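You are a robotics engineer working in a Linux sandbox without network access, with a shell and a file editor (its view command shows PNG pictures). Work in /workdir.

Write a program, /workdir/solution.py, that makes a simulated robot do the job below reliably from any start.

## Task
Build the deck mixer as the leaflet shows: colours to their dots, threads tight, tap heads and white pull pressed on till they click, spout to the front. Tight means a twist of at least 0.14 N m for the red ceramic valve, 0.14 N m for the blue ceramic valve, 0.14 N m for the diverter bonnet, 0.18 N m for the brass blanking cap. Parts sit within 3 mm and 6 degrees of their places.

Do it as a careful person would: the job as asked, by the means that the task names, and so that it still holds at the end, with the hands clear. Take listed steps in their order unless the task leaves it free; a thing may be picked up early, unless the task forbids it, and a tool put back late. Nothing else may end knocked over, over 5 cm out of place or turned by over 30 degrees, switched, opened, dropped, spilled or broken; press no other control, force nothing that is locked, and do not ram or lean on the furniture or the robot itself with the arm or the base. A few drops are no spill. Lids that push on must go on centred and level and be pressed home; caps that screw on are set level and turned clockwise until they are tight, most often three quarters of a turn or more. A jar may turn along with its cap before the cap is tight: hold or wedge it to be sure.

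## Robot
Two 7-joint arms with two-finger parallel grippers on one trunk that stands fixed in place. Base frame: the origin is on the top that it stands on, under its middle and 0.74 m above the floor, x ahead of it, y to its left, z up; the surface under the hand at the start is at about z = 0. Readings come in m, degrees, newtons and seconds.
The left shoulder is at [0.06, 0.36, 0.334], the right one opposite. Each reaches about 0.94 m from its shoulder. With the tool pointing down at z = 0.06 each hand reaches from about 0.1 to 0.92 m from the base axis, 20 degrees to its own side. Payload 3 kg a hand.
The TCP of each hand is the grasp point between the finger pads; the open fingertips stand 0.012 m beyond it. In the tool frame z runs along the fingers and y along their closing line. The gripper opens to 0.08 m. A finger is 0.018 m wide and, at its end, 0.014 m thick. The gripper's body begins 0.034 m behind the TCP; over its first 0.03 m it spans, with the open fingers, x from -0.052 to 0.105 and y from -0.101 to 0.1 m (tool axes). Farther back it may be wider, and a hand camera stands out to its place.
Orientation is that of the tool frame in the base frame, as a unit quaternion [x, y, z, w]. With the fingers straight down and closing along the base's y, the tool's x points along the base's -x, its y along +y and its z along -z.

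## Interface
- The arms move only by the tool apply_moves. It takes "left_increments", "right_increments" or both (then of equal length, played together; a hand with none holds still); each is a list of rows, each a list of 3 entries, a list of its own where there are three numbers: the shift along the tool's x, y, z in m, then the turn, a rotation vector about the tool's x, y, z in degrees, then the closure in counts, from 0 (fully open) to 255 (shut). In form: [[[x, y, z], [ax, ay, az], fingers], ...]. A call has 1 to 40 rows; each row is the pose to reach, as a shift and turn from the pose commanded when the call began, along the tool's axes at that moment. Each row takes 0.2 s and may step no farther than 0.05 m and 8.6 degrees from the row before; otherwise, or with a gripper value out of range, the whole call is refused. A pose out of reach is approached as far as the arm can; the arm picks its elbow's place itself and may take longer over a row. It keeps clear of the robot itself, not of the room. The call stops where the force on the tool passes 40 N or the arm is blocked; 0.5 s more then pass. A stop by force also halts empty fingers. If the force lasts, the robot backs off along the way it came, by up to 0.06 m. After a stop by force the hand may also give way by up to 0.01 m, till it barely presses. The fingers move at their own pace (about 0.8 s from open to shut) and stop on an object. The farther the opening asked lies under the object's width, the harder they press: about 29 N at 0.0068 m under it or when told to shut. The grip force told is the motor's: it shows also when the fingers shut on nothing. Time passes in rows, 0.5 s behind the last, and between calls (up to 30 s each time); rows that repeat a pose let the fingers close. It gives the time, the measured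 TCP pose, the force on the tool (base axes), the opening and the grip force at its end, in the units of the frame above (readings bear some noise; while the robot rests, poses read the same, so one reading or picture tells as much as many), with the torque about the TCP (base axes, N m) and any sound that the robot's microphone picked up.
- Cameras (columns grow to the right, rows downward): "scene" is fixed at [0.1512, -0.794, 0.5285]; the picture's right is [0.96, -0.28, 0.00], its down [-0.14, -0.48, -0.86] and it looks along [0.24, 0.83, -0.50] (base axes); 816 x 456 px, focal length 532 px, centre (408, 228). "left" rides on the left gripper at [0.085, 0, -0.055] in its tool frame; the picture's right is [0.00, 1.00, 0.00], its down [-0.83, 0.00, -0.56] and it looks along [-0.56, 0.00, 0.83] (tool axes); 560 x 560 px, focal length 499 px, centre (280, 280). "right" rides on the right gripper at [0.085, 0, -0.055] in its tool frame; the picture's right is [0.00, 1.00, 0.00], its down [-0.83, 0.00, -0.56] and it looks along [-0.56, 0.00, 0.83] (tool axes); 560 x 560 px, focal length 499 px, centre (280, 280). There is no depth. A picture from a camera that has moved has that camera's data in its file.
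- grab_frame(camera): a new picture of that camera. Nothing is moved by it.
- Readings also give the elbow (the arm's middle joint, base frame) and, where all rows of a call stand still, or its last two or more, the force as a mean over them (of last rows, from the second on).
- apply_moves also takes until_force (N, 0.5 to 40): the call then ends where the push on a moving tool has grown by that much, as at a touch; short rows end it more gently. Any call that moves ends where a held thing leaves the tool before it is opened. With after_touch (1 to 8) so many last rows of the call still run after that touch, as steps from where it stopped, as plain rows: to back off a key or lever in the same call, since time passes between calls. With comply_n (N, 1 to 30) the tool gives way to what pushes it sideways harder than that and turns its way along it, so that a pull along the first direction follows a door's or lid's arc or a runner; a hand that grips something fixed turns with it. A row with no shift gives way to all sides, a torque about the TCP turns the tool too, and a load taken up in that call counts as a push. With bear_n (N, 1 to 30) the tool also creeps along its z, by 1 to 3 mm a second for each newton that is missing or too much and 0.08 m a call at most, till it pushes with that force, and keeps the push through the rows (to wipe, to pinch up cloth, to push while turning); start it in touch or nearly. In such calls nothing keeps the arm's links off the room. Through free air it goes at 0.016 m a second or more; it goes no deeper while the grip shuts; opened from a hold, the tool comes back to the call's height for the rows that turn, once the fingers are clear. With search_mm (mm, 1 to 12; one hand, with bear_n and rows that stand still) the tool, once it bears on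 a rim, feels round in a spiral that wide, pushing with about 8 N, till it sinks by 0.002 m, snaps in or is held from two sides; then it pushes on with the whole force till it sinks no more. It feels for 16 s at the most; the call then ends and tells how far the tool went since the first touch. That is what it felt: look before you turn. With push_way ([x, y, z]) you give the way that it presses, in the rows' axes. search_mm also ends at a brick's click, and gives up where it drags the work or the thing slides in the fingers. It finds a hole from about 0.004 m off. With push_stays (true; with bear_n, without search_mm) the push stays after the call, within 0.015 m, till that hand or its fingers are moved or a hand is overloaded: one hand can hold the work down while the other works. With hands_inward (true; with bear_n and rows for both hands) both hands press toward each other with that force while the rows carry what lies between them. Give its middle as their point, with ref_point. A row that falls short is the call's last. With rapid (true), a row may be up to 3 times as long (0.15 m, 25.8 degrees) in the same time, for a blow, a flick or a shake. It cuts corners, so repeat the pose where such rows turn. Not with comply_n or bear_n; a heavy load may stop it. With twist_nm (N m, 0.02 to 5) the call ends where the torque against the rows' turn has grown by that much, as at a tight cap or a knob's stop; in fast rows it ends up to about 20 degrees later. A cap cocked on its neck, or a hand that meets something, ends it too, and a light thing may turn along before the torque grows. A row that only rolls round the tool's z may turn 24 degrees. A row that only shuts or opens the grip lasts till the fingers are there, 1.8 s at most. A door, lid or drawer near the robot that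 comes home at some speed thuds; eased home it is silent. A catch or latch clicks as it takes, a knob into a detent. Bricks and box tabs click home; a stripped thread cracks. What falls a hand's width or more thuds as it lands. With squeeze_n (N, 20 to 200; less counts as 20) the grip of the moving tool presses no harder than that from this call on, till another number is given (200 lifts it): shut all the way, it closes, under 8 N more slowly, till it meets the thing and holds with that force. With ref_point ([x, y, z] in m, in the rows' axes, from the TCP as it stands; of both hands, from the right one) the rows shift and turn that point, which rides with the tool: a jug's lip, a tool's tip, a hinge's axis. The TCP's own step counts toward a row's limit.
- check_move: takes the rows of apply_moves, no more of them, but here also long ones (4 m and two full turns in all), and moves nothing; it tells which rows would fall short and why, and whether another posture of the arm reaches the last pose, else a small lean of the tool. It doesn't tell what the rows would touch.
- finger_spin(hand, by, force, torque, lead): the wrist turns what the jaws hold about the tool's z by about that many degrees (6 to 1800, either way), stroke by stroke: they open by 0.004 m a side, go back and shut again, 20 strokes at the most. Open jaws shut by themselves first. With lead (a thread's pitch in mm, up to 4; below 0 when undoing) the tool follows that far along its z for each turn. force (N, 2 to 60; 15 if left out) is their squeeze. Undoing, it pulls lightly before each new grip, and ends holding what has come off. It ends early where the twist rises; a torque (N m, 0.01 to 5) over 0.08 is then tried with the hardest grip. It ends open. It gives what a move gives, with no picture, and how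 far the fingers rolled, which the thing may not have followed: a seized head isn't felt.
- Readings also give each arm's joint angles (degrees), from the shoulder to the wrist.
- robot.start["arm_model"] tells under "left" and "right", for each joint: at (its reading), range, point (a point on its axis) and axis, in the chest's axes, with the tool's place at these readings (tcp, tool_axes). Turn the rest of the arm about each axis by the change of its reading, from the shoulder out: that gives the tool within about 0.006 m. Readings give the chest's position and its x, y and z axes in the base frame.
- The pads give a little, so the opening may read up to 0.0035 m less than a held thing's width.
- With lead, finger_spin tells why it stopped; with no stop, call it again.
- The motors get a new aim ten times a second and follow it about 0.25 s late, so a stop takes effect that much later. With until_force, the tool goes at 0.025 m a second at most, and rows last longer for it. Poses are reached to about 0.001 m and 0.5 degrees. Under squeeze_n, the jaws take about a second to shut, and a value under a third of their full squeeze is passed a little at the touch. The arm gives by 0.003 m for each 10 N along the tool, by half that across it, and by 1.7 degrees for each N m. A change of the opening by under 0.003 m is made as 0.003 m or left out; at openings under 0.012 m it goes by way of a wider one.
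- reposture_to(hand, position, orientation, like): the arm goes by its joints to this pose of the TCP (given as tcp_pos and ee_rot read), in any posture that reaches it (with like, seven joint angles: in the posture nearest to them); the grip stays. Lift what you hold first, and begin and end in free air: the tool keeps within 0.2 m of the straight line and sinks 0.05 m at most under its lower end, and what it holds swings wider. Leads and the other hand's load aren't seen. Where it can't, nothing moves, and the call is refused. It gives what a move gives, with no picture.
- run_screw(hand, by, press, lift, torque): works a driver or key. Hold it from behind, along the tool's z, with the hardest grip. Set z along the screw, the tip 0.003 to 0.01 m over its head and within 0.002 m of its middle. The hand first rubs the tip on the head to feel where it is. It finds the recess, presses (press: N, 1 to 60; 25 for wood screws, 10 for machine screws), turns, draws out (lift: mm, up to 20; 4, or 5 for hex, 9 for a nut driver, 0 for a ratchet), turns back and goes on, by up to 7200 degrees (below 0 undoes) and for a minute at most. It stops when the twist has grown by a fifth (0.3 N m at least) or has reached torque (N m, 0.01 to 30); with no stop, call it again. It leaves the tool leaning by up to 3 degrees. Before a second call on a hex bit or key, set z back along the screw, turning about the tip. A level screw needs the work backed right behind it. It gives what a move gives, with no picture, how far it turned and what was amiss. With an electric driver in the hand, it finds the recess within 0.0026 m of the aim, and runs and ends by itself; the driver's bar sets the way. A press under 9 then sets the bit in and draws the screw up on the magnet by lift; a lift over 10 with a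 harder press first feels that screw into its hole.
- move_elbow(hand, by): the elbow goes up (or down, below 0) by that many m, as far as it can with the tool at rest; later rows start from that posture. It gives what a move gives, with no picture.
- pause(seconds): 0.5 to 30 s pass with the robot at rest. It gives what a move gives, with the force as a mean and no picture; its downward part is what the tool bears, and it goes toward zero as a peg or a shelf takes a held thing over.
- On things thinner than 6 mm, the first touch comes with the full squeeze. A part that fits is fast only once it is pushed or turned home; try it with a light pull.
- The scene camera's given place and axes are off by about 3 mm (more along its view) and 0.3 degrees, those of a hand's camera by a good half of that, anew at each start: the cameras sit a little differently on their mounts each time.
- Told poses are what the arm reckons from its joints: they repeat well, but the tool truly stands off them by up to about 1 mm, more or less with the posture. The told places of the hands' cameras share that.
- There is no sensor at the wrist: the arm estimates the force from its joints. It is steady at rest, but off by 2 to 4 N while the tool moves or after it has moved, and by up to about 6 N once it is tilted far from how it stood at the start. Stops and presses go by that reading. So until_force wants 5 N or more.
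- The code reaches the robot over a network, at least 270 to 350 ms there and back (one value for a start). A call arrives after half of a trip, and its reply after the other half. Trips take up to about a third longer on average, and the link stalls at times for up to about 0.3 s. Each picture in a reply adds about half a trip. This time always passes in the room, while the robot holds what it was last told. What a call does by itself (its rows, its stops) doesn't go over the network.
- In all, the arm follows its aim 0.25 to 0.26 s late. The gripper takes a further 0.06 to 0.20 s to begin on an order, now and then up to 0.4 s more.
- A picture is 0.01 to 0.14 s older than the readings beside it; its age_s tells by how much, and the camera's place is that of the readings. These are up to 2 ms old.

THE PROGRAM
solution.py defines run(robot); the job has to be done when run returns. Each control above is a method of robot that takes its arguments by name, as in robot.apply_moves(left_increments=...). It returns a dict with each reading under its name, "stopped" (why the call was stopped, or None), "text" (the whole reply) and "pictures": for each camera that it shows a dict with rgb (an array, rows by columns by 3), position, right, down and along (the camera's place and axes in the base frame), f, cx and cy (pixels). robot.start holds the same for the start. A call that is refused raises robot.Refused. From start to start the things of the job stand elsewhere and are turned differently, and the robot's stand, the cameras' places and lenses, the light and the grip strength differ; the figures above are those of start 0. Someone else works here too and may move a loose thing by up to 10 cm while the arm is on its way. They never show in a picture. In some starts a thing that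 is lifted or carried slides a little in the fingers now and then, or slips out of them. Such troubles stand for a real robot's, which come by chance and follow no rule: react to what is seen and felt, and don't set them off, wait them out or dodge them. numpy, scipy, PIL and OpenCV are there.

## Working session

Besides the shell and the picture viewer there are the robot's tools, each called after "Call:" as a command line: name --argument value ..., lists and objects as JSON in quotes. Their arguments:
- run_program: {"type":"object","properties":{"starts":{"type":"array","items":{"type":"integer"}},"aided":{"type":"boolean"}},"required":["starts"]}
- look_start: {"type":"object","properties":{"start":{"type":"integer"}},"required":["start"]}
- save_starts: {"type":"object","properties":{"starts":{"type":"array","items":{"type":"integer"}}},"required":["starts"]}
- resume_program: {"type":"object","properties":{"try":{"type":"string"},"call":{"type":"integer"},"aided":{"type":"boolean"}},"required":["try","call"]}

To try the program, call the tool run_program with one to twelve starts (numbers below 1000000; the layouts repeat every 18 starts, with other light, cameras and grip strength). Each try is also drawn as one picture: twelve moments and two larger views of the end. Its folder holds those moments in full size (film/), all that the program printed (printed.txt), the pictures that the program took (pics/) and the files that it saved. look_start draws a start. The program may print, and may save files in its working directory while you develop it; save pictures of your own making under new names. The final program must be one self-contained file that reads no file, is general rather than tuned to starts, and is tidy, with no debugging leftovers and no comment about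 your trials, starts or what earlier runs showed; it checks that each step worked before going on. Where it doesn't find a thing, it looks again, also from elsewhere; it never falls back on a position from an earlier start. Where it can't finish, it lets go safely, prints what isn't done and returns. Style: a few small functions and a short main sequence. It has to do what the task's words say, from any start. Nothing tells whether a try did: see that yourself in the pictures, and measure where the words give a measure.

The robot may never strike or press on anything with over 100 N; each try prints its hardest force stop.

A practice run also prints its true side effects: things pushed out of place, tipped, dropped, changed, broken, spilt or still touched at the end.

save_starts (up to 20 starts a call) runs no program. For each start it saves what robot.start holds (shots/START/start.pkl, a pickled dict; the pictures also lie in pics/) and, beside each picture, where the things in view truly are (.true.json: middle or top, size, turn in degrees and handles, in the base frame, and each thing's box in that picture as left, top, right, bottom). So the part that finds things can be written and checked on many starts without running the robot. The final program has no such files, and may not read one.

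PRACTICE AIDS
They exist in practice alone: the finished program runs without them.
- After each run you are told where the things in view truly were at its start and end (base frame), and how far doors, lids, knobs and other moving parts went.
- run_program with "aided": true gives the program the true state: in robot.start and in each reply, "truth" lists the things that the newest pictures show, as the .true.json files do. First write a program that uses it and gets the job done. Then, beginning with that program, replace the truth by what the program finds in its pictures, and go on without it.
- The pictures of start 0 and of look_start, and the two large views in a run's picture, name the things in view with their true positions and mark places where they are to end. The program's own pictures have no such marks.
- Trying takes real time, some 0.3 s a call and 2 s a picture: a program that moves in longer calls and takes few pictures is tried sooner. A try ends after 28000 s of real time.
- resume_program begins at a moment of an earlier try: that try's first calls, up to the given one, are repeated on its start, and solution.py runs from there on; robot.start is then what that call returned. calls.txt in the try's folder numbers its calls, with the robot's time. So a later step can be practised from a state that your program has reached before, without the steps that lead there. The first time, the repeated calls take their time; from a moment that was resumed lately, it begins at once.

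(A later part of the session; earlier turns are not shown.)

Call:
run_program --starts '[130,131,132,133,134,135,136,137,138,139,140,141]' --aided true

```text
start 130: the program ran to its end; ended at 2025 s after 1098 calls; force stops 0; side effects: none; picture: runs/029_start130/film.png
truly, at the start (base frame, m): chrome mixer body middle [0.266, -0.045, 0.034], turned -90.0 degrees; black seat seal middle [0.179, 0.165, 0.011], turned -172.0 degrees; chrome shroud middle [0.264, 0.159, 0.025], turned 33.0 degrees; black seat seal middle [0.205, -0.23, 0.011], turned -90.0 degrees; chrome shroud middle [0.389, -0.282, 0.025], turned 15.0 degrees; diverter piston middle [0.375, -0.101, 0.028], turned -24.0 degrees; green check valve middle [0.405, -0.209, 0.018], turned 37.0 degrees; swivel spout middle [0.341, -0.35, 0.068], turned -90.0 degrees; red ceramic valve middle [0.328, -0.463, 0.013], turned 151.0 degrees; red tap head middle [0.28, 0.24, 0.019], turned -90.0 degrees; blue ceramic valve middle [0.183, 0.301, 0.019], turned 126.0 degrees; blue tap head middle [0.205, -0.365, 0.019], turned -90.0 degrees; diverter bonnet middle [0.447, 0.226, 0.012], turned 116.0 degrees; white diverter pull middle [0.385, 0.24, 0.015], turned -176.0 degrees; brass blanking cap middle [0.365, 0.039, 0.017], turned 42.0 degrees; mixer leaflet middle [0.559, -0.05, 0.133], turned -89.0 degrees
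truly, at the end (base frame, m): chrome mixer body middle [0.266, -0.044, 0.034], turned -90.0 degrees; chrome shroud middle [0.249, 0.056, 0.055], turned -27.0 degrees; chrome shroud middle [0.248, -0.145, 0.055], turned 150.0 degrees; diverter piston middle [0.292, -0.008, 0.057], turned 51.0 degrees; swivel spout middle [0.2, -0.044, 0.098], turned -90.0 degrees; red tap head middle [0.25, 0.056, 0.091], turned -165.0 degrees; blue tap head middle [0.248, -0.144, 0.091], turned 115.0 degrees; diverter bonnet middle [0.291, -0.008, 0.052], turned 131.0 degrees; white diverter pull middle [0.292, -0.008, 0.08], turned 109.0 degrees; brass blanking cap middle [0.291, -0.08, 0.053], turned 151.0 degrees
The mixer is built.

start 131: the program ran to its end; ended at 257 s after 131 calls; force stops 0; side effects: mixer red valve is still touched; picture: runs/029_start131/film.png
truly, at the start (base frame, m): chrome mixer body middle [0.316, 0.005, 0.034], turned -90.0 degrees; black seat seal middle [0.279, 0.209, 0.011], turned 57.0 degrees; chrome shroud middle [0.178, 0.221, 0.019], turned -13.0 degrees; black seat seal middle [0.255, -0.18, 0.011], turned -90.0 degrees; chrome shroud middle [0.44, -0.425, 0.019], turned 71.0 degrees; diverter piston middle [0.43, 0.124, 0.028], turned -109.0 degrees; green check valve middle [0.407, -0.106, 0.018], turned 81.0 degrees; swivel spout middle [0.391, -0.3, 0.068], turned -90.0 degrees; red ceramic valve middle [0.252, -0.389, 0.013], turned -111.0 degrees; red tap head middle [0.33, 0.29, 0.019], turned -90.0 degrees; blue ceramic valve middle [0.182, 0.3, 0.013], turned -100.0 degrees; blue tap head middle [0.255, -0.315, 0.019], turned -90.0 degrees; diverter bonnet middle [0.384, 0.436, 0.008], turned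 -112.0 degrees; white diverter pull middle [0.415, 0.31, 0.015], turned -90.0 degrees; brass blanking cap middle [0.453, -0.005, 0.017], turned -75.0 degrees; mixer leaflet middle [0.605, 0.0, 0.133], turned -91.0 degrees
truly, at the end (base frame, m): chrome mixer body middle [0.316, 0.005, 0.034], turned -90.0 degrees; black seat seal middle [0.299, 0.105, 0.041], turned -3.0 degrees; chrome shroud middle [0.178, 0.221, 0.019], turned -13.0 degrees; black seat seal middle [0.299, -0.095, 0.041], turned -22.0 degrees; chrome shroud middle [0.44, -0.425, 0.019], turned 71.0 degrees; diverter piston middle [0.43, 0.124, 0.028], turned -109.0 degrees; green check valve middle [0.407, -0.106, 0.018], turned 81.0 degrees; swivel spout middle [0.391, -0.3, 0.068], turned -90.0 degrees; red ceramic valve middle [0.343, -0.361, 1.081], turned -96.0 degrees; red tap head middle [0.33, 0.29, 0.019], turned -90.0 degrees; blue ceramic valve middle [0.182, 0.3, 0.013], turned -100.0 degrees; blue tap head middle [0.255, -0.315, 0.019], turned -90.0 degrees; diverter bonnet middle [0.384, 0.436, 0.008], turned -112.0 degrees; white diverter pull middle [0.415, 0.31, 0.015], turned -90.0 degrees; brass blanking cap middle [0.453, -0.005, 0.017], turned -75.0 degrees
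red ceramic valve: no arm has a clear way to a free spot
red ceramic valve: no arm has a clear way to a free spot
red ceramic valve: no arm has a clear way to a free spot
red ceramic valve: no arm has a clear way to a free spot
red ceramic valve: no arm has a clear way to a free spot
red ceramic valve: no arm has a clear way to a free spot
Not done: red ceramic valve, blue ceramic valve, diverter piston, green check valve, diverter bonnet, brass blanking cap, chrome shroud, chrome shroud, red tap head, blue tap head, white diverter pull, swivel spout
standing back: no arm has a clear way to a free spot

start 132: the program ran to its end; ended at 1180 s after 559 calls; force stops 0; side effects: none; picture: runs/029_start132/film.png
truly, at the start (base frame, m): chrome mixer body middle [0.266, 0.055, 0.034], turned -90.0 degrees; black seat seal middle [0.123, 0.235, 0.005], turned 73.0 degrees; chrome shroud middle [0.201, 0.267, 0.025], turned 179.0 degrees; black seat seal middle [0.205, -0.13, 0.011], turned -90.0 degrees; chrome shroud middle [0.28, -0.145, 0.025], turned -90.0 degrees; diverter piston middle [0.325, 0.223, 0.028], turned -15.0 degrees; swivel spout middle [0.341, -0.25, 0.068], turned -90.0 degrees; red ceramic valve middle [0.205, -0.195, 0.029], turned -90.0 degrees; red tap head middle [0.28, 0.34, 0.019], turned -90.0 degrees; blue ceramic valve middle [0.178, 0.359, 0.019], turned -45.0 degrees; blue tap head middle [0.205, -0.265, 0.019], turned -90.0 degrees; diverter bonnet middle [0.461, 0.325, 0.008], turned 75.0 degrees; white diverter pull middle [0.365, 0.36, 0.015], turned -90.0 degrees; brass blanking cap middle [0.409, -0.123, 0.017], turned -27.0 degrees; mixer leaflet middle [0.557, 0.008, 0.133], turned -89.0 degrees
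truly, at the end (base frame, m): chrome mixer body middle [0.266, 0.055, 0.034], turned -90.0 degrees; black seat seal middle [0.25, -0.044, 0.041], turned 37.0 degrees; chrome shroud middle [0.201, 0.267, 0.025], turned 179.0 degrees; chrome shroud middle [0.28, -0.145, 0.025], turned -90.0 degrees; diverter piston middle [0.325, 0.223, 0.028], turned -15.0 degrees; swivel spout middle [0.341, -0.251, 0.069], turned -89.0 degrees; red ceramic valve middle [0.25, 0.155, 0.069], turned -136.0 degrees; red tap head middle [0.28, 0.34, 0.019], turned -90.0 degrees; blue ceramic valve middle [0.178, 0.359, 0.019], turned -45.0 degrees; blue tap head middle [0.205, -0.265, 0.019], turned -90.0 degrees; diverter bonnet middle [0.461, 0.325, 0.008], turned 75.0 degrees; white diverter pull middle [0.365, 0.36, 0.015], turned -90.0 degrees; brass blanking cap middle [0.409, -0.123, 0.017], turned -27.0 degrees
blue ceramic valve: no arm has a clear way to the blue ceramic valve
blue ceramic valve: no arm has a clear way to the blue ceramic valve
blue ceramic valve: no arm has a clear way to the blue ceramic valve
blue ceramic valve: no arm has a clear way to the blue ceramic valve
blue ceramic valve: no arm has a clear way to the blue ceramic valve
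blue ceramic valve: no arm has a clear way to the blue ceramic valve
Not done: blue ceramic valve, diverter piston, green check valve, diverter bonnet, brass blanking cap, chrome shroud, chrome shroud, red tap head, blue tap head, white diverter pull, swivel spout

start 133: the program ran to its end; ended at 2426 s after 1315 calls; force stops 1, the hardest at 40 N; side effects: none; picture: runs/029_start133/film.png
truly, at the start (base frame, m): chrome mixer body middle [0.316, -0.045, 0.034], turned -90.0 degrees; black seat seal middle [0.255, 0.165, 0.011], turned 176.0 degrees; chrome shroud middle [0.185, 0.196, 0.022], turned -180.0 degrees; black seat seal middle [0.255, -0.23, 0.011], turned -90.0 degrees; chrome shroud middle [0.33, -0.245, 0.025], turned -90.0 degrees; diverter piston middle [0.399, -0.171, 0.028], turned -7.0 degrees; green check valve middle [0.482, 0.042, 0.018], turned -158.0 degrees; swivel spout middle [0.391, -0.35, 0.068], turned -90.0 degrees; red ceramic valve middle [0.298, -0.421, 0.013], turned -97.0 degrees; red tap head middle [0.33, 0.24, 0.019], turned -90.0 degrees; blue ceramic valve middle [0.265, 0.227, 0.019], turned 172.0 degrees; blue tap head middle [0.255, -0.365, 0.019], turned -90.0 degrees; diverter bonnet middle [0.468, 0.227, 0.014], turned -81.0 degrees; white diverter pull middle [0.415, 0.26, 0.015], turned -90.0 degrees; brass blanking cap middle [0.403, 0.059, 0.017], turned -39.0 degrees; mixer leaflet middle [0.617, -0.067, 0.133], turned -90.0 degrees
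truly, at the end (base frame, m): chrome mixer body middle [0.317, -0.045, 0.034], turned -90.0 degrees; chrome shroud middle [0.302, 0.055, 0.055], turned -121.0 degrees; chrome shroud middle [0.299, -0.145, 0.055], turned 0.0 degrees; diverter piston middle [0.343, -0.01, 0.057], turned 53.0 degrees; swivel spout middle [0.251, -0.045, 0.098], turned -91.0 degrees; red tap head middle [0.301, 0.055, 0.091], turned -150.0 degrees; blue tap head middle [0.299, -0.145, 0.091], turned 72.0 degrees; diverter bonnet middle [0.342, -0.009, 0.052], turned -136.0 degrees; white diverter pull middle [0.343, -0.01, 0.08], turned -75.0 degrees; brass blanking cap middle [0.342, -0.081, 0.053], turned 94.0 degrees
red ceramic valve: the red ceramic valve is not where it was
red ceramic valve: stopped in row 8 (right hand): the force on the tool passed its limit at 40 N (the readings are from after the stop); the commanded pose is now the measured one
diverter bonnet: stopped (left hand): the held thing left the tool; the commanded pose is now the measured one
blue tap head: stopped in row 5 (left hand): the held thing left the tool; the commanded pose is now the measured one
The mixer is built.

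start 134: the program ran to its end; ended at 1758 s after 978 calls; force stops 0; side effects: none; picture: runs/029_start134/film.png
truly, at the start (base frame, m): chrome mixer body middle [0.316, -0.095, 0.034], turned -90.0 degrees; chrome shroud middle [0.314, 0.129, 0.025], turned -6.0 degrees; black seat seal middle [0.255, -0.28, 0.011], turned -90.0 degrees; chrome shroud middle [0.362, -0.518, 0.019], turned 51.0 degrees; diverter piston middle [0.39, -0.118, 0.028], turned 16.0 degrees; green check valve middle [0.478, -0.314, 0.018], turned 76.0 degrees; swivel spout middle [0.391, -0.4, 0.068], turned -90.0 degrees; red ceramic valve middle [0.255, -0.345, 0.029], turned -90.0 degrees; red tap head middle [0.33, 0.19, 0.019], turned -90.0 degrees; blue ceramic valve middle [0.255, 0.155, 0.029], turned -90.0 degrees; blue tap head middle [0.255, -0.415, 0.019], turned -90.0 degrees; diverter bonnet middle [0.322, 0.251, 0.014], turned -32.0 degrees; white diverter pull middle [0.429, 0.203, 0.015], turned 141.0 degrees; brass blanking cap middle [0.441, -0.092, 0.017], turned -87.0 degrees; mixer leaflet middle [0.622, -0.072, 0.133], turned -90.0 degrees
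truly, at the end (base frame, m): chrome mixer body middle [0.315, -0.096, 0.034], turned -91.0 degrees; chrome shroud middle [0.299, 0.004, 0.055], turned -66.0 degrees; chrome shroud middle [0.297, -0.196, 0.055], turned -174.0 degrees; diverter piston middle [0.341, -0.061, 0.057], turned 17.0 degrees; swivel spout middle [0.249, -0.096, 0.098], turned -90.0 degrees; red tap head middle [0.3, 0.004, 0.091], turned -150.0 degrees; blue tap head middle [0.298, -0.196, 0.091], turned 74.0 degrees; diverter bonnet middle [0.341, -0.061, 0.052], turned -63.0 degrees; white diverter pull middle [0.341, -0.061, 0.08], turned 141.0 degrees; brass blanking cap middle [0.34, -0.133, 0.053], turned -115.0 degrees
truly, parts that move: boot dryer key slides from 0 (shut) to 4 (open) mm: -0 at the start, -0 to -0 on the way, -0 at the end
black seat seal: the black seat seal is not where it was
The mixer is built.

start 135: the program ran to its end; ended at 2039 s after 1073 calls; force stops 0; side effects: none; picture: runs/029_start135/film.png
truly, at the start (base frame, m): chrome mixer body middle [0.317, -0.195, 0.034], turned -90.0 degrees; black seat seal middle [0.172, -0.039, 0.005], turned 175.0 degrees; chrome shroud middle [0.194, 0.048, 0.023], turned 169.0 degrees; chrome shroud middle [0.399, -0.615, 0.019], turned 93.0 degrees; diverter piston middle [0.441, -0.169, 0.028], turned -158.0 degrees; green check valve middle [0.426, -0.288, 0.018], turned 92.0 degrees; swivel spout middle [0.391, -0.5, 0.068], turned -90.0 degrees; red ceramic valve middle [0.31, -0.57, 0.012], turned -5.0 degrees; red tap head middle [0.33, 0.09, 0.019], turned -90.0 degrees; blue ceramic valve middle [0.204, 0.124, 0.019], turned -161.0 degrees; blue tap head middle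 [0.255, -0.515, 0.019], turned -90.0 degrees; diverter bonnet middle [0.5, 0.053, 0.011], turned 55.0 degrees; brass blanking cap middle [0.424, -0.243, 0.017], turned 82.0 degrees; mixer leaflet middle [0.606, -0.224, 0.133], turned -92.0 degrees; green parts board middle [0.345, -0.195, 0.015], turned -90.0 degrees
truly, at the end (base frame, m): chrome mixer body middle [0.317, -0.195, 0.034], turned -90.0 degrees; chrome shroud middle [0.301, -0.095, 0.055], turned -116.0 degrees; chrome shroud middle [0.301, -0.295, 0.055], turned -147.0 degrees; diverter piston middle [0.343, -0.159, 0.057], turned -170.0 degrees; swivel spout middle [0.251, -0.196, 0.099], turned -89.0 degrees; red tap head middle [0.301, -0.095, 0.091], turned -32.0 degrees; blue tap head middle [0.3, -0.295, 0.091], turned 135.0 degrees; diverter bonnet middle [0.343, -0.159, 0.052], turned 76.0 degrees; white diverter pull middle [0.343, -0.159, 0.08], turned -94.0 degrees; brass blanking cap middle [0.342, -0.231, 0.053], turned 87.0 degrees
The mixer is built.

start 136: the program ran to its end; ended at 2467 s after 1298 calls; force stops 0; side effects: none; picture: runs/029_start136/film.png
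truly, at the start (base frame, m): chrome mixer body middle [0.317, -0.095, 0.034], turned -90.0 degrees; black seat seal middle [0.287, 0.08, 0.011], turned 139.0 degrees; black seat seal middle [0.227, -0.489, 0.005], turned 85.0 degrees; chrome shroud middle [0.414, -0.508, 0.019], turned 18.0 degrees; diverter piston middle [0.397, -0.011, 0.028], turned 161.0 degrees; green check valve middle [0.412, -0.201, 0.018], turned 79.0 degrees; swivel spout middle [0.391, -0.4, 0.068], turned -90.0 degrees; red ceramic valve middle [0.255, -0.345, 0.029], turned -90.0 degrees; red tap head middle [0.33, 0.19, 0.019], turned -90.0 degrees; blue ceramic valve middle [0.255, 0.155, 0.029], turned -90.0 degrees; blue tap head middle [0.255, -0.415, 0.019], turned -90.0 degrees; diverter bonnet middle [0.407, 0.316, 0.008], turned 164.0 degrees; white diverter pull middle [0.415, 0.21, 0.015], turned -90.0 degrees; brass blanking cap middle [0.447, -0.286, 0.017], turned -53.0 degrees; mixer leaflet middle [0.616, -0.065, 0.133], turned -89.0 degrees; green parts board middle [0.345, -0.095, 0.015], turned -90.0 degrees
truly, at the end (base frame, m): chrome mixer body middle [0.316, -0.095, 0.034], turned -90.0 degrees; chrome shroud middle [0.351, 0.319, 0.023], turned 123.0 degrees; chrome shroud middle [0.3, 0.005, 0.055], turned -72.0 degrees; diverter piston middle [0.341, -0.059, 0.057], turned -140.0 degrees; swivel spout middle [0.391, -0.4, 0.068], turned -90.0 degrees; red ceramic valve middle [0.3, 0.005, 0.069], turned 75.0 degrees; red tap head middle [0.33, 0.19, 0.019], turned -90.0 degrees; blue ceramic valve middle [0.299, -0.195, 0.069], turned -105.0 degrees; blue tap head middle [0.255, -0.415, 0.019], turned -90.0 degrees; diverter bonnet middle [0.342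, -0.059, 0.052], turned 120.0 degrees; white diverter pull middle [0.415, 0.21, 0.015], turned -90.0 degrees; brass blanking cap middle [0.341, -0.131, 0.053], turned 42.0 degrees
truly, parts that move: boot dryer key slides from 0 (shut) to 4 (open) mm: -0 at the start, -0 to -0 on the way, -0 at the end
chrome shroud: stopped (right hand): the held thing left the tool; the commanded pose is now the measured one
chrome shroud: the chrome shroud is not where it was
chrome shroud: no arm has a clear way to the chrome shroud
chrome shroud: no arm has a clear way to the chrome shroud
chrome shroud: no arm has a clear way to the chrome shroud
chrome shroud: the chrome shroud is not where it was
chrome shroud: the chrome shroud is not where it was
chrome shroud: no arm has a clear way to the chrome shroud
chrome shroud: no arm has a clear way to the chrome shroud
Not done: chrome shroud, red tap head, blue tap head, white diverter pull, swivel spout

start 137: the program ran to its end; ended at 1888 s after 1015 calls; force stops 1, the hardest at 40 N; side effects: none; picture: runs/029_start137/film.png
truly, at the start (base frame, m): chrome mixer body middle [0.316, -0.145, 0.034], turned -90.0 degrees; black seat seal middle [0.255, -0.33, 0.011], turned -90.0 degrees; chrome shroud middle [0.33, -0.345, 0.025], turned -90.0 degrees; diverter piston middle [0.382, 0.015, 0.028], turned 20.0 degrees; green check valve middle [0.422, -0.028, 0.018], turned -118.0 degrees; swivel spout middle [0.391, -0.45, 0.068], turned -90.0 degrees; red ceramic valve middle [0.32, -0.524, 0.013], turned 180.0 degrees; red tap head middle [0.33, 0.14, 0.019], turned -90.0 degrees; blue tap head middle [0.255, -0.465, 0.019], turned -90.0 degrees; diverter bonnet middle [0.481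, 0.122, 0.014], turned -100.0 degrees; white diverter pull middle [0.415, 0.16, 0.015], turned -90.0 degrees; brass blanking cap middle [0.43, -0.221, 0.017], turned -4.0 degrees; mixer leaflet middle [0.617, -0.1, 0.133], turned -90.0 degrees; green parts board middle [0.345, -0.145, 0.015], turned -90.0 degrees
truly, at the end (base frame, m): chrome mixer body middle [0.317, -0.145, 0.034], turned -91.0 degrees; chrome shroud middle [0.301, -0.046, 0.055], turned -100.0 degrees; chrome shroud middle [0.299, -0.246, 0.055], turned -90.0 degrees; diverter piston middle [0.343, -0.11, 0.057], turned 24.0 degrees; swivel spout middle [0.251, -0.145, 0.098], turned -91.0 degrees; red tap head middle [0.301, -0.045, 0.091], turned -135.0 degrees; blue tap head middle [0.299, -0.245, 0.091], turned 180.0 degrees; diverter bonnet middle [0.343, -0.11, 0.052], turned -82.0 degrees; white diverter pull middle [0.343, -0.11, 0.08], turned -61.0 degrees; brass blanking cap middle [0.342, -0.182, 0.053], turned 16.0 degrees
truly, parts that move: boot dryer key slides from 0 (shut) to 4 (open) mm: -0 at the start, -0 to -0 on the way, -0 at the end
red tap head: stopped in row 5 (right hand): the force on the tool passed its limit at 40 N (the readings are from after the stop); the commanded pose is now the measured one
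The mixer is built.

start 138: the program ran to its end; ended at 2421 s after 1218 calls; force stops 1, the hardest at 64 N; side effects: none; picture: runs/029_start138/film.png
truly, at the start (base frame, m): chrome mixer body middle [0.267, -0.045, 0.034], turned -90.0 degrees; black seat seal middle [0.164, 0.127, 0.011], turned -122.0 degrees; chrome shroud middle [0.227, 0.14, 0.025], turned 36.0 degrees; black seat seal middle [0.205, -0.23, 0.011], turned -90.0 degrees; chrome shroud middle [0.28, -0.245, 0.025], turned -90.0 degrees; diverter piston middle [0.431, -0.173, 0.028], turned -25.0 degrees; green check valve middle [0.31, 0.114, 0.018], turned 18.0 degrees; swivel spout middle [0.341, -0.35, 0.068], turned -90.0 degrees; red ceramic valve middle [0.205, -0.295, 0.029], turned -90.0 degrees; red tap head middle [0.28, 0.24, 0.019], turned -90.0 degrees; blue ceramic valve middle [0.195, 0.297, 0.019], turned -124.0 degrees; blue tap head middle [0.205, -0.365, 0.019], turned -90.0 degrees; diverter bonnet middle [0.283, 0.372, 0.008], turned -142.0 degrees; white diverter pull middle [0.365, 0.26, 0.015], turned -90.0 degrees; brass blanking cap middle [0.401, -0.064, 0.017], turned -158.0 degrees; mixer leaflet middle [0.56, -0.045, 0.133], turned -90.0 degrees
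truly, at the end (base frame, m): chrome mixer body middle [0.265, -0.045, 0.034], turned -90.0 degrees; chrome shroud middle [0.25, 0.054, 0.055], turned -26.0 degrees; chrome shroud middle [0.248, -0.146, 0.055], turned -52.0 degrees; diverter piston middle [0.292, -0.009, 0.057], turned -11.0 degrees; swivel spout middle [0.2, -0.046, 0.099], turned -90.0 degrees; red tap head middle [0.25, 0.055, 0.091], turned -123.0 degrees; blue tap head middle [0.248, -0.145, 0.091], turned 87.0 degrees; diverter bonnet middle [0.291, -0.01, 0.052], turned -173.0 degrees; white diverter pull middle [0.292, -0.009, 0.08], turned -122.0 degrees; brass blanking cap middle [0.291, -0.082, 0.053], turned -147.0 degrees
chrome shroud: the chrome shroud is not where it was
blue tap head: no arm has a clear way to the blue tap head
blue tap head: no arm has a clear way to the blue tap head
blue tap head: stopped (left hand): the force on the tool passed its limit at 64 N (the readings are from after the stop); the commanded pose is now the measured one
The mixer is built.

start 139: the program ran to its end; ended at 2432 s after 1226 calls; force stops 0; side effects: none; picture: runs/029_start139/film.png
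truly, at the start (base frame, m): chrome mixer body middle [0.317, -0.195, 0.034], turned -90.0 degrees; black seat seal middle [0.337, 0.022, 0.011], turned 108.0 degrees; chrome shroud middle [0.093, -0.034, 0.019], turned -146.0 degrees; black seat seal middle [0.174, -0.58, 0.005], turned -136.0 degrees; diverter piston middle [0.476, 0.012, 0.028], turned -170.0 degrees; green check valve middle [0.475, -0.089, 0.018], turned -153.0 degrees; swivel spout middle [0.391, -0.5, 0.068], turned -90.0 degrees; red ceramic valve middle [0.281, -0.59, 0.013], turned -86.0 degrees; red tap head middle [0.33, 0.09, 0.019], turned -90.0 degrees; blue ceramic valve middle [0.231, 0.125, 0.019], turned 28.0 degrees; blue tap head middle [0.255, -0.515, 0.019], turned -90.0 degrees; diverter bonnet middle [0.476, 0.163, 0.012], turned 167.0 degrees; white diverter pull middle [0.419, 0.072, 0.015], turned -34.0 degrees; brass blanking cap middle [0.436, -0.366, 0.017], turned -96.0 degrees; mixer leaflet middle [0.612, -0.111, 0.133], turned -89.0 degrees; green parts board middle [0.345, -0.195, 0.015], turned -90.0 degrees
truly, at the end (base frame, m): chrome mixer body middle [0.315, -0.194, 0.034], turned -90.0 degrees; chrome shroud middle [0.3, -0.094, 0.055], turned -82.0 degrees; chrome shroud middle [0.298, -0.293, 0.055], turned -30.0 degrees; diverter piston middle [0.34, -0.158, 0.057], turned -170.0 degrees; swivel spout middle [0.39, -0.499, 0.068], turned -90.0 degrees; red tap head middle [0.299, -0.094, 0.091], turned -45.0 degrees; blue ceramic valve middle [0.298, -0.294, 0.069], turned -16.0 degrees; blue tap head middle [0.42, -0.771, 0.021], turned 119.0 degrees; diverter bonnet middle [0.341, -0.158, 0.052], turned -61.0 degrees; white diverter pull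 middle [0.419, 0.072, 0.015], turned -34.0 degrees; brass blanking cap middle [0.34, -0.23, 0.053], turned -143.0 degrees
blue tap head: stopped (right hand): the held thing left the tool; the commanded pose is now the measured one
blue tap head: no arm has a clear way to the blue tap head
blue tap head: no arm has a clear way to the blue tap head
blue tap head: no arm has a clear way to the blue tap head
blue tap head: no arm has a clear way to the blue tap head
blue tap head: no arm has a clear way to the blue tap head
Not done: blue tap head, white diverter pull, swivel spout

start 140: the program ran to its end; ended at 1836 s after 1014 calls; force stops 0; side effects: none; picture: runs/029_start140/film.png
truly, at the start (base frame, m): chrome mixer body middle [0.316, 0.105, 0.034], turned -90.0 degrees; black seat seal middle [0.26, 0.27, 0.011], turned 96.0 degrees; chrome shroud middle [0.19, 0.274, 0.022], turned 64.0 degrees; black seat seal middle [0.247, -0.293, 0.005], turned 159.0 degrees; chrome shroud middle [0.509, -0.232, 0.019], turned 88.0 degrees; diverter piston middle [0.466, 0.118, 0.028], turned 155.0 degrees; green check valve middle [0.441, -0.026, 0.018], turned -52.0 degrees; swivel spout middle [0.391, -0.2, 0.068], turned -90.0 degrees; red ceramic valve middle [0.255, -0.145, 0.029], turned -90.0 degrees; red tap head middle [0.33, 0.39, 0.019], turned -90.0 degrees; blue ceramic valve middle [0.257, 0.42, 0.019], turned 165.0 degrees; blue tap head middle [0.255, -0.215, 0.019], turned -90.0 degrees; diverter bonnet middle [0.434, 0.513, 0.008], turned -150.0 degrees; white diverter pull middle [0.415, 0.41, 0.015], turned -90.0 degrees; brass blanking cap middle [0.412, 0.028, 0.017], turned 151.0 degrees; mixer leaflet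 middle [0.614, 0.087, 0.133], turned -92.0 degrees
truly, at the end (base frame, m): chrome mixer body middle [0.316, 0.105, 0.034], turned -91.0 degrees; chrome shroud middle [0.301, 0.206, 0.055], turned -178.0 degrees; chrome shroud middle [0.298, 0.006, 0.055], turned -92.0 degrees; diverter piston middle [0.342, 0.141, 0.057], turned 125.0 degrees; swivel spout middle [0.25, 0.106, 0.098], turned -91.0 degrees; red tap head middle [0.3, 0.206, 0.091], turned -135.0 degrees; blue tap head middle [0.298, 0.005, 0.091], turned 32.0 degrees; diverter bonnet middle [0.342, 0.141, 0.052], turned -166.0 degrees; white diverter pull middle [0.342, 0.141, 0.08], turned -104.0 degrees; brass blanking cap middle [0.341, 0.069, 0.053], turned 143.0 degrees
The mixer is built.

start 141: the program ran to its end; ended at 1832 s after 942 calls; force stops 0; side effects: none; picture: runs/029_start141/film.png
truly, at the start (base frame, m): chrome mixer body middle [0.304, -0.104, 0.034], turned -90.0 degrees; black seat seal middle [0.24, 0.096, 0.011], turned -44.0 degrees; chrome shroud middle [0.32, 0.078, 0.025], turned 73.0 degrees; black seat seal middle [0.243, -0.289, 0.011], turned -90.0 degrees; chrome shroud middle [0.4, -0.509, 0.019], turned -64.0 degrees; diverter piston middle [0.46, 0.113, 0.028], turned -149.0 degrees; green check valve middle [0.4, -0.156, 0.018], turned 97.0 degrees; swivel spout middle [0.38, -0.408, 0.068], turned -90.0 degrees; red ceramic valve middle [0.243, -0.354, 0.029], turned -90.0 degrees; red tap head middle [0.315, 0.181, 0.019], turned -90.0 degrees; blue tap head middle [0.244, -0.424, 0.019], turned -90.0 degrees; diverter bonnet middle [0.477, 0.223, 0.012], turned -141.0 degrees; white diverter pull middle [0.4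, 0.202, 0.015], turned -90.0 degrees; brass blanking cap middle [0.463, -0.203, 0.017], turned 119.0 degrees; mixer leaflet middle [0.611, -0.12, 0.133], turned -90.0 degrees; green parts board middle [0.332, -0.103, 0.015], turned -90.0 degrees
truly, at the end (base frame, m): chrome mixer body middle [0.303, -0.103, 0.034], turned -90.0 degrees; chrome shroud middle [0.287, -0.003, 0.055], turned 134.0 degrees; chrome shroud middle [0.286, -0.202, 0.055], turned 129.0 degrees; diverter piston middle [0.329, -0.067, 0.057], turned -119.0 degrees; swivel spout middle [0.237, -0.103, 0.099], turned -90.0 degrees; red tap head middle [0.287, -0.003, 0.091], turned -180.0 degrees; blue tap head middle [0.286, -0.203, 0.091], turned 58.0 degrees; diverter bonnet middle [0.329, -0.067, 0.052], turned -142.0 degrees; white diverter pull middle [0.329, -0.067, 0.08], turned -61.0 degrees; brass blanking cap middle [0.328, -0.139, 0.053], turned 76.0 degrees
truly, parts that move: boot dryer key slides from 0 (shut) to 4 (open) mm: -0 at the start, -0 to -0 on the way, -0 at the end
The mixer is built.
```

```bash
cd /workdir; ls; wc -l src/*.py; ls runs | tail -20; grep -E "TROUBLE|heard|REFUSED|put_down " runs/029*/trace.txt | cut -c1-220 | head -150
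```

```text
dev
pics
runs
shots
solution.py
src
start0
   60 src/a_geom.py
  254 src/b_parts.py
  340 src/c_arm.py
  229 src/d_view.py
  257 src/e_find.py
  110 src/f_plan.py
  458 src/g_work.py
 1708 total
027_start126
027_start127
027_start128
027_start129
028_start126
028_start127
028_start128
028_start129
029_start130
029_start131
029_start132
029_start133
029_start134
029_start135
029_start136
029_start137
029_start138
029_start139
029_start140
029_start141
runs/029_start130/trace.txt:      put_down right {'left': 32.8873, 'right': 1.0} t215
runs/029_start130/trace.txt:      put_down left {'left': 32.8873, 'right': 1.0} t302
runs/029_start130/trace.txt:          REFUSED reposture_to was refused: it found no way there; nothing moved [-27.2  14.7   1.3 153.8  56.   53.2  13.2] [  -9.    6.    1.  147.   14.   59. -168.] [0.3659 0.4028 0.0562] 
runs/029_start130/trace.txt:      put_down right {'left': 1.0, 'right': 276.998} t588
runs/029_start130/trace.txt:      put_down left {'left': 1.0, 'right': 276.998} t680
runs/029_start130/trace.txt:      put_down left {'left': 1.0, 'right': 29.0838} t1019
runs/029_start130/trace.txt:          t1706 r apply {'bear_n': 24} [249.8  55.9 116.2] yaw -0.1 F [ 0.  -4.7 24.4] Tz 0.01 w 0.0 g 12.1  heard: snap
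runs/029_start130/trace.txt:      put_down left {'left': 1.0, 'right': 273.1548} t1768
runs/029_start130/trace.txt:          t1856 l apply {'bear_n': 18} [ 248.8 -144.1  116.4] yaw -0.1 F [ 0.3  6.9 17.2] Tz 0.19 w 0.0 g 30.0  heard: snap
runs/029_start130/trace.txt:          t1931 r apply {'bear_n': 24} [291.5  -7.1 100.7] yaw -0.0 F [-0.9 -3.8 24.3] Tz -0.01 w 0.0 g 5.2  heard: snap
runs/029_start131/trace.txt:      put_down right {'left': 57.7644, 'right': 1.0} t216
runs/029_start131/trace.txt:      !! put_down TROUBLE no arm has a clear way to a free spot
runs/029_start131/trace.txt:    !! fetch TROUBLE no arm has a clear way to a free spot
runs/029_start131/trace.txt:  !! place TROUBLE no arm has a clear way to a free spot
runs/029_start131/trace.txt:    put_down right {'left': 1, 'right': 1} t222
runs/029_start131/trace.txt:    !! put_down TROUBLE no arm has a clear way to a free spot
runs/029_start131/trace.txt:  !! free_hands TROUBLE no arm has a clear way to a free spot
runs/029_start131/trace.txt:    put_down right {'left': 1, 'right': 1} t227
runs/029_start131/trace.txt:    !! put_down TROUBLE no arm has a clear way to a free spot
runs/029_start131/trace.txt:  !! free_hands TROUBLE no arm has a clear way to a free spot
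runs/029_start131/trace.txt:    put_down right {'left': 1, 'right': 1} t232
runs/029_start131/trace.txt:    !! put_down TROUBLE no arm has a clear way to a free spot
runs/029_start131/trace.txt:  !! free_hands TROUBLE no arm has a clear way to a free spot
runs/029_start131/trace.txt:    put_down right {'left': 1, 'right': 1} t237
runs/029_start131/trace.txt:    !! put_down TROUBLE no arm has a clear way to a free spot
runs/029_start131/trace.txt:  !! free_hands TROUBLE no arm has a clear way to a free spot
runs/029_start131/trace.txt:    put_down right {'left': 1, 'right': 1} t241
runs/029_start131/trace.txt:    !! put_down TROUBLE no arm has a clear way to a free spot
runs/029_start131/trace.txt:  !! free_hands TROUBLE no arm has a clear way to a free spot
runs/029_start131/trace.txt:    put_down right {'left': 1, 'right': 1} t246
runs/029_start131/trace.txt:    !! put_down TROUBLE no arm has a clear way to a free spot
runs/029_start131/trace.txt:  !! free_hands TROUBLE no arm has a clear way to a free spot
runs/029_start132/trace.txt:      put_down right {'left': 300, 'right': 1.0} t158
runs/029_start132/trace.txt:      put_down left {'left': 300, 'right': 1.0} t309
runs/029_start132/trace.txt:      !! take TROUBLE no arm has a clear way to the blue ceramic valve
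runs/029_start132/trace.txt:    !! fetch TROUBLE no arm has a clear way to the blue ceramic valve
runs/029_start132/trace.txt:  !! place TROUBLE no arm has a clear way to the blue ceramic valve
runs/029_start132/trace.txt:      !! take TROUBLE no arm has a clear way to the blue ceramic valve
runs/029_start132/trace.txt:    !! fetch TROUBLE no arm has a clear way to the blue ceramic valve
runs/029_start132/trace.txt:  !! place TROUBLE no arm has a clear way to the blue ceramic valve
runs/029_start132/trace.txt:      !! take TROUBLE no arm has a clear way to the blue ceramic valve
runs/029_start132/trace.txt:    !! fetch TROUBLE no arm has a clear way to the blue ceramic valve
runs/029_start132/trace.txt:  !! place TROUBLE no arm has a clear way to the blue ceramic valve
runs/029_start132/trace.txt:      !! take TROUBLE no arm has a clear way to the blue ceramic valve
runs/029_start132/trace.txt:    !! fetch TROUBLE no arm has a clear way to the blue ceramic valve
runs/029_start132/trace.txt:  !! place TROUBLE no arm has a clear way to the blue ceramic valve
runs/029_start132/trace.txt:      !! take TROUBLE no arm has a clear way to the blue ceramic valve
runs/029_start132/trace.txt:    !! fetch TROUBLE no arm has a clear way to the blue ceramic valve
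runs/029_start132/trace.txt:  !! place TROUBLE no arm has a clear way to the blue ceramic valve
runs/029_start132/trace.txt:      !! take TROUBLE no arm has a clear way to the blue ceramic valve
runs/029_start132/trace.txt:    !! fetch TROUBLE no arm has a clear way to the blue ceramic valve
runs/029_start132/trace.txt:  !! place TROUBLE no arm has a clear way to the blue ceramic valve
runs/029_start133/trace.txt:      !! take TROUBLE the red ceramic valve is not where it was
runs/029_start133/trace.txt:    !! fetch TROUBLE the red ceramic valve is not where it was
runs/029_start133/trace.txt:  !! place TROUBLE the red ceramic valve is not where it was
runs/029_start133/trace.txt:        !! close_in TROUBLE stopped in row 8 (right hand): the force on the tool passed its limit at 40 N (the readings are from after the stop); the commanded pose is now the measured one
runs/029_start133/trace.txt:      !! take TROUBLE stopped in row 8 (right hand): the force on the tool passed its limit at 40 N (the readings are from after the stop); the commanded pose is now the measured one
runs/029_start133/trace.txt:    !! fetch TROUBLE stopped in row 8 (right hand): the force on the tool passed its limit at 40 N (the readings are from after the stop); the commanded pose is now the measured one
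runs/029_start133/trace.txt:  !! place TROUBLE stopped in row 8 (right hand): the force on the tool passed its limit at 40 N (the readings are from after the stop); the commanded pose is now the measured one
runs/029_start133/trace.txt:      put_down right {'left': 27.6298, 'right': 1.0} t492
runs/029_start133/trace.txt:      put_down left {'left': 27.6298, 'right': 1.0} t568
runs/029_start133/trace.txt:      put_down right {'left': 1.0, 'right': 175.2579} t840
runs/029_start133/trace.txt:      put_down left {'left': 1.0, 'right': 175.2579} t908
runs/029_start133/trace.txt:      !! reach TROUBLE stopped (left hand): the held thing left the tool; the commanded pose is now the measured one
runs/029_start133/trace.txt:    !! insert TROUBLE stopped (left hand): the held thing left the tool; the commanded pose is now the measured one
runs/029_start133/trace.txt:  !! place TROUBLE stopped (left hand): the held thing left the tool; the commanded pose is now the measured one
runs/029_start133/trace.txt:      put_down right {'left': 1.0, 'right': 8.5763} t1883
runs/029_start133/trace.txt:          t2073 r apply {'bear_n': 18} [303.2  56.3 116.6] yaw 0.2 F [-2.7 -3.  18.3] Tz -0.02 w 0.0 g 22.9  heard: snap | stops so far: 1, the hardest at 40 N
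runs/029_start133/trace.txt:      !! take TROUBLE stopped in row 5 (left hand): the held thing left the tool; the commanded pose is now the measured one
runs/029_start133/trace.txt:    !! fetch TROUBLE stopped in row 5 (left hand): the held thing left the tool; the commanded pose is now the measured one
runs/029_start133/trace.txt:  !! place TROUBLE stopped in row 5 (left hand): the held thing left the tool; the commanded pose is now the measured one
runs/029_start133/trace.txt:          t2282 l apply {'bear_n': 24} [ 300.7 -146.5  116.7] yaw 0.2 F [-4.7  4.1 23.7] Tz 0.06 w 0.0 g 25.0  heard: snap | stops so far: 1, the hardest at 40 N
runs/029_start133/trace.txt:          t2342 l apply {'bear_n': 24} [343.7 -10.7 101.2] yaw 0.2 F [-5.8  6.  24.7] Tz 0.03 w 0.0 g 24.8  heard: snap | stops so far: 1, the hardest at 40 N
runs/029_start134/trace.txt:      !! take TROUBLE the black seat seal is not where it was
runs/029_start134/trace.txt:    !! fetch TROUBLE the black seat seal is not where it was
runs/029_start134/trace.txt:  !! place TROUBLE the black seat seal is not where it was
runs/029_start134/trace.txt:      put_down right {'left': 1.0, 'right': 276.8697} t1328
runs/029_start134/trace.txt:          t1482 r apply {'bear_n': 24} [300.1   4.1 116.4] yaw 0.2 F [-2.4 -8.8 22.5] Tz 0.09 w 0.0 g 23.3  heard: snap
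runs/029_start134/trace.txt:      put_down left {'left': 1.0, 'right': 265.6565} t1521
runs/029_start134/trace.txt:          t1610 l apply {'bear_n': 24} [ 296.9 -196.   116.6] yaw -0.0 F [-2.7  7.4 23.4] Tz 0.24 w 0.0 g 22.3  heard: snap
runs/029_start134/trace.txt:          t1668 l apply {'bear_n': 18} [340.5 -61.7 101.2] yaw 0.5 F [-3.3  2.1 16.1] Tz 0.1 w 0.0 g 22.7  heard: snap
runs/029_start135/trace.txt:      put_down right {'left': 1.0, 'right': 300} t174
runs/029_start135/trace.txt:      put_down right {'left': 1.0, 'right': 65.1253} t287
runs/029_start135/trace.txt:      put_down left {'left': 1.0, 'right': 65.1253} t365
runs/029_start135/trace.txt:      put_down right {'left': 1.0, 'right': 300} t613
runs/029_start135/trace.txt:      put_down left {'left': 1.0, 'right': 96.9806} t942
runs/029_start135/trace.txt:      put_down right {'left': 1.0, 'right': 69.2051} t1395
runs/029_start135/trace.txt:      put_down right {'left': 1.0, 'right': 300} t1501
runs/029_start135/trace.txt:          t1657 l apply {'bear_n': 24} [302.6 -95.5 116.3] yaw -0.0 F [-0.9  6.9 22.3] Tz -0.08 w 0.0 g 27.4  heard: snap
runs/029_start135/trace.txt:      put_down right {'left': 1.0, 'right': 300} t1700
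runs/029_start135/trace.txt:          t1806 l apply {'bear_n': 24} [ 301.1 -294.1  116.3] yaw 0.1 F [-3.7 11.4 24.4] Tz -0.1 w 0.0 g 29.5  heard: snap
runs/029_start135/trace.txt:          t1866 l apply {'bear_n': 18} [ 344.2 -159.8  101. ] yaw 0.1 F [-0.7  3.7 17.8] Tz -0.09 w 0.0 g 6.3  heard: snap
runs/029_start136/trace.txt:      put_down right {'left': 1.0, 'right': 258.8708} t166
runs/029_start136/trace.txt:      !! reach TROUBLE stopped (right hand): the held thing left the tool; the commanded pose is now the measured one
runs/029_start136/trace.txt:    !! insert TROUBLE stopped (right hand): the held thing left the tool; the commanded pose is now the measured one
runs/029_start136/trace.txt:  !! place TROUBLE stopped (right hand): the held thing left the tool; the commanded pose is now the measured one
runs/029_start136/trace.txt:      put_down right {'left': 7.8508, 'right': 1.0} t1370
runs/029_start136/trace.txt:      !! take TROUBLE the chrome shroud is not where it was
runs/029_start136/trace.txt:    !! fetch TROUBLE the chrome shroud is not where it was
runs/029_start136/trace.txt:  !! place TROUBLE the chrome shroud is not where it was
runs/029_start136/trace.txt:      !! take TROUBLE no arm has a clear way to the chrome shroud
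runs/029_start136/trace.txt:    !! fetch TROUBLE no arm has a clear way to the chrome shroud
runs/029_start136/trace.txt:  !! place TROUBLE no arm has a clear way to the chrome shroud
runs/029_start136/trace.txt:      !! take TROUBLE no arm has a clear way to the chrome shroud
runs/029_start136/trace.txt:    !! fetch TROUBLE no arm has a clear way to the chrome shroud
runs/029_start136/trace.txt:  !! place TROUBLE no arm has a clear way to the chrome shroud
runs/029_start136/trace.txt:      !! take TROUBLE no arm has a clear way to the chrome shroud
runs/029_start136/trace.txt:    !! fetch TROUBLE no arm has a clear way to the chrome shroud
runs/029_start136/trace.txt:  !! place TROUBLE no arm has a clear way to the chrome shroud
runs/029_start136/trace.txt:      !! take TROUBLE the chrome shroud is not where it was
runs/029_start136/trace.txt:    !! fetch TROUBLE the chrome shroud is not where it was
runs/029_start136/trace.txt:  !! place TROUBLE the chrome shroud is not where it was
runs/029_start136/trace.txt:      !! take TROUBLE the chrome shroud is not where it was
runs/029_start136/trace.txt:    !! fetch TROUBLE the chrome shroud is not where it was
runs/029_start136/trace.txt:  !! place TROUBLE the chrome shroud is not where it was
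runs/029_start136/trace.txt:      !! take TROUBLE no arm has a clear way to the chrome shroud
runs/029_start136/trace.txt:    !! fetch TROUBLE no arm has a clear way to the chrome shroud
runs/029_start136/trace.txt:  !! place TROUBLE no arm has a clear way to the chrome shroud
runs/029_start136/trace.txt:      !! take TROUBLE no arm has a clear way to the chrome shroud
runs/029_start136/trace.txt:    !! fetch TROUBLE no arm has a clear way to the chrome shroud
runs/029_start136/trace.txt:  !! place TROUBLE no arm has a clear way to the chrome shroud
runs/029_start137/trace.txt:      put_down right {'left': 1.0, 'right': 26.8451} t225
runs/029_start137/trace.txt:      put_down left {'left': 1.0, 'right': 26.8451} t310
runs/029_start137/trace.txt:      put_down right {'left': 1.0, 'right': 300} t590
runs/029_start137/trace.txt:      put_down left {'left': 1.0, 'right': 30.4875} t1375
runs/029_start137/trace.txt:          t1557 r apply {'bear_n': 24} [302.  -44.9 116.4] yaw 0.1 F [-2.5 -0.1  1.9] Tz -0.12 w 0.0 g 0.5 stopped in row 5 (right hand): the force on the tool passed its limit at 40 N (the re
runs/029_start137/trace.txt:    !! press TROUBLE stopped in row 5 (right hand): the force on the tool passed its limit at 40 N (the readings are from after the stop); the commanded pose is now the measured one
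runs/029_start137/trace.txt:  !! drive_home TROUBLE stopped in row 5 (right hand): the force on the tool passed its limit at 40 N (the readings are from after the stop); the commanded pose is now the measured one
runs/029_start137/trace.txt:      put_down right {'left': 1.0, 'right': 300} t1622
runs/029_start137/trace.txt:          t1725 l apply {'bear_n': 18} [ 300.7 -245.2  116.9] yaw -0.1 F [-2.5  8.7 18.9] Tz 0.16 w 0.0 g 19.2  heard: snap | stops so far: 1, the hardest at 40 N
runs/029_start137/trace.txt:          t1792 l apply {'bear_n': 12} [ 344.  -109.8  101.3] yaw 0.5 F [-0.7  3.8 13.4] Tz -0.07 w 0.0 g 19.7  heard: snap | stops so far: 1, the hardest at 40 N
runs/029_start138/trace.txt:      put_down left {'left': 41.2386, 'right': 1.0} t258
runs/029_start138/trace.txt:      put_down right {'left': 1.0, 'right': 276.6438} t536
runs/029_start138/trace.txt:      put_down left {'left': 1.0, 'right': 276.6438} t623
runs/029_start138/trace.txt:          REFUSED reposture_to was refused: it found no way there; nothing moved [ -1.2  22.1  -9.  136.   23.3  63.5   8.1] [  -6.   12.   -9.  148.   56.   46. -154.] [0.418  0.3779 0.0602] 
runs/029_start138/trace.txt:      !! take TROUBLE the chrome shroud is not where it was
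runs/029_start138/trace.txt:    !! fetch TROUBLE the chrome shroud is not where it was
runs/029_start138/trace.txt:  !! place TROUBLE the chrome shroud is not where it was
runs/029_start138/trace.txt:          t1719 r apply {'bear_n': 24} [250.3  54.7 116.4] yaw 0.2 F [-0.1 -4.3 23.8] Tz 0.01 w 0.0 g 27.2  heard: snap
runs/029_start138/trace.txt:      !! take TROUBLE no arm has a clear way to the blue tap head
runs/029_start138/trace.txt:    !! fetch TROUBLE no arm has a clear way to the blue tap head
runs/029_start138/trace.txt:  !! place TROUBLE no arm has a clear way to the blue tap head
runs/029_start138/trace.txt:      !! take TROUBLE no arm has a clear way to the blue tap head
runs/029_start138/trace.txt:    !! fetch TROUBLE no arm has a clear way to the blue tap head
runs/029_start138/trace.txt:  !! place TROUBLE no arm has a clear way to the blue tap head
runs/029_start138/trace.txt:        !! reach TROUBLE stopped (left hand): the force on the tool passed its limit at 64 N (the readings are from after the stop); the commanded pose is now the measured one
runs/029_start138/trace.txt:      !! take TROUBLE stopped (left hand): the force on the tool passed its limit at 64 N (the readings are from after the stop); the commanded pose is now the measured one
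runs/029_start138/trace.txt:    !! fetch TROUBLE stopped (left hand): the force on the tool passed its limit at 64 N (the readings are from after the stop); the commanded pose is now the measured one
runs/029_start138/trace.txt:  !! place TROUBLE stopped (left hand): the force on the tool passed its limit at 64 N (the readings are from after the stop); the commanded pose is now the measured one
runs/029_start138/trace.txt:      put_down left {'left': 1.0, 'right': 272.1516} t2156
```

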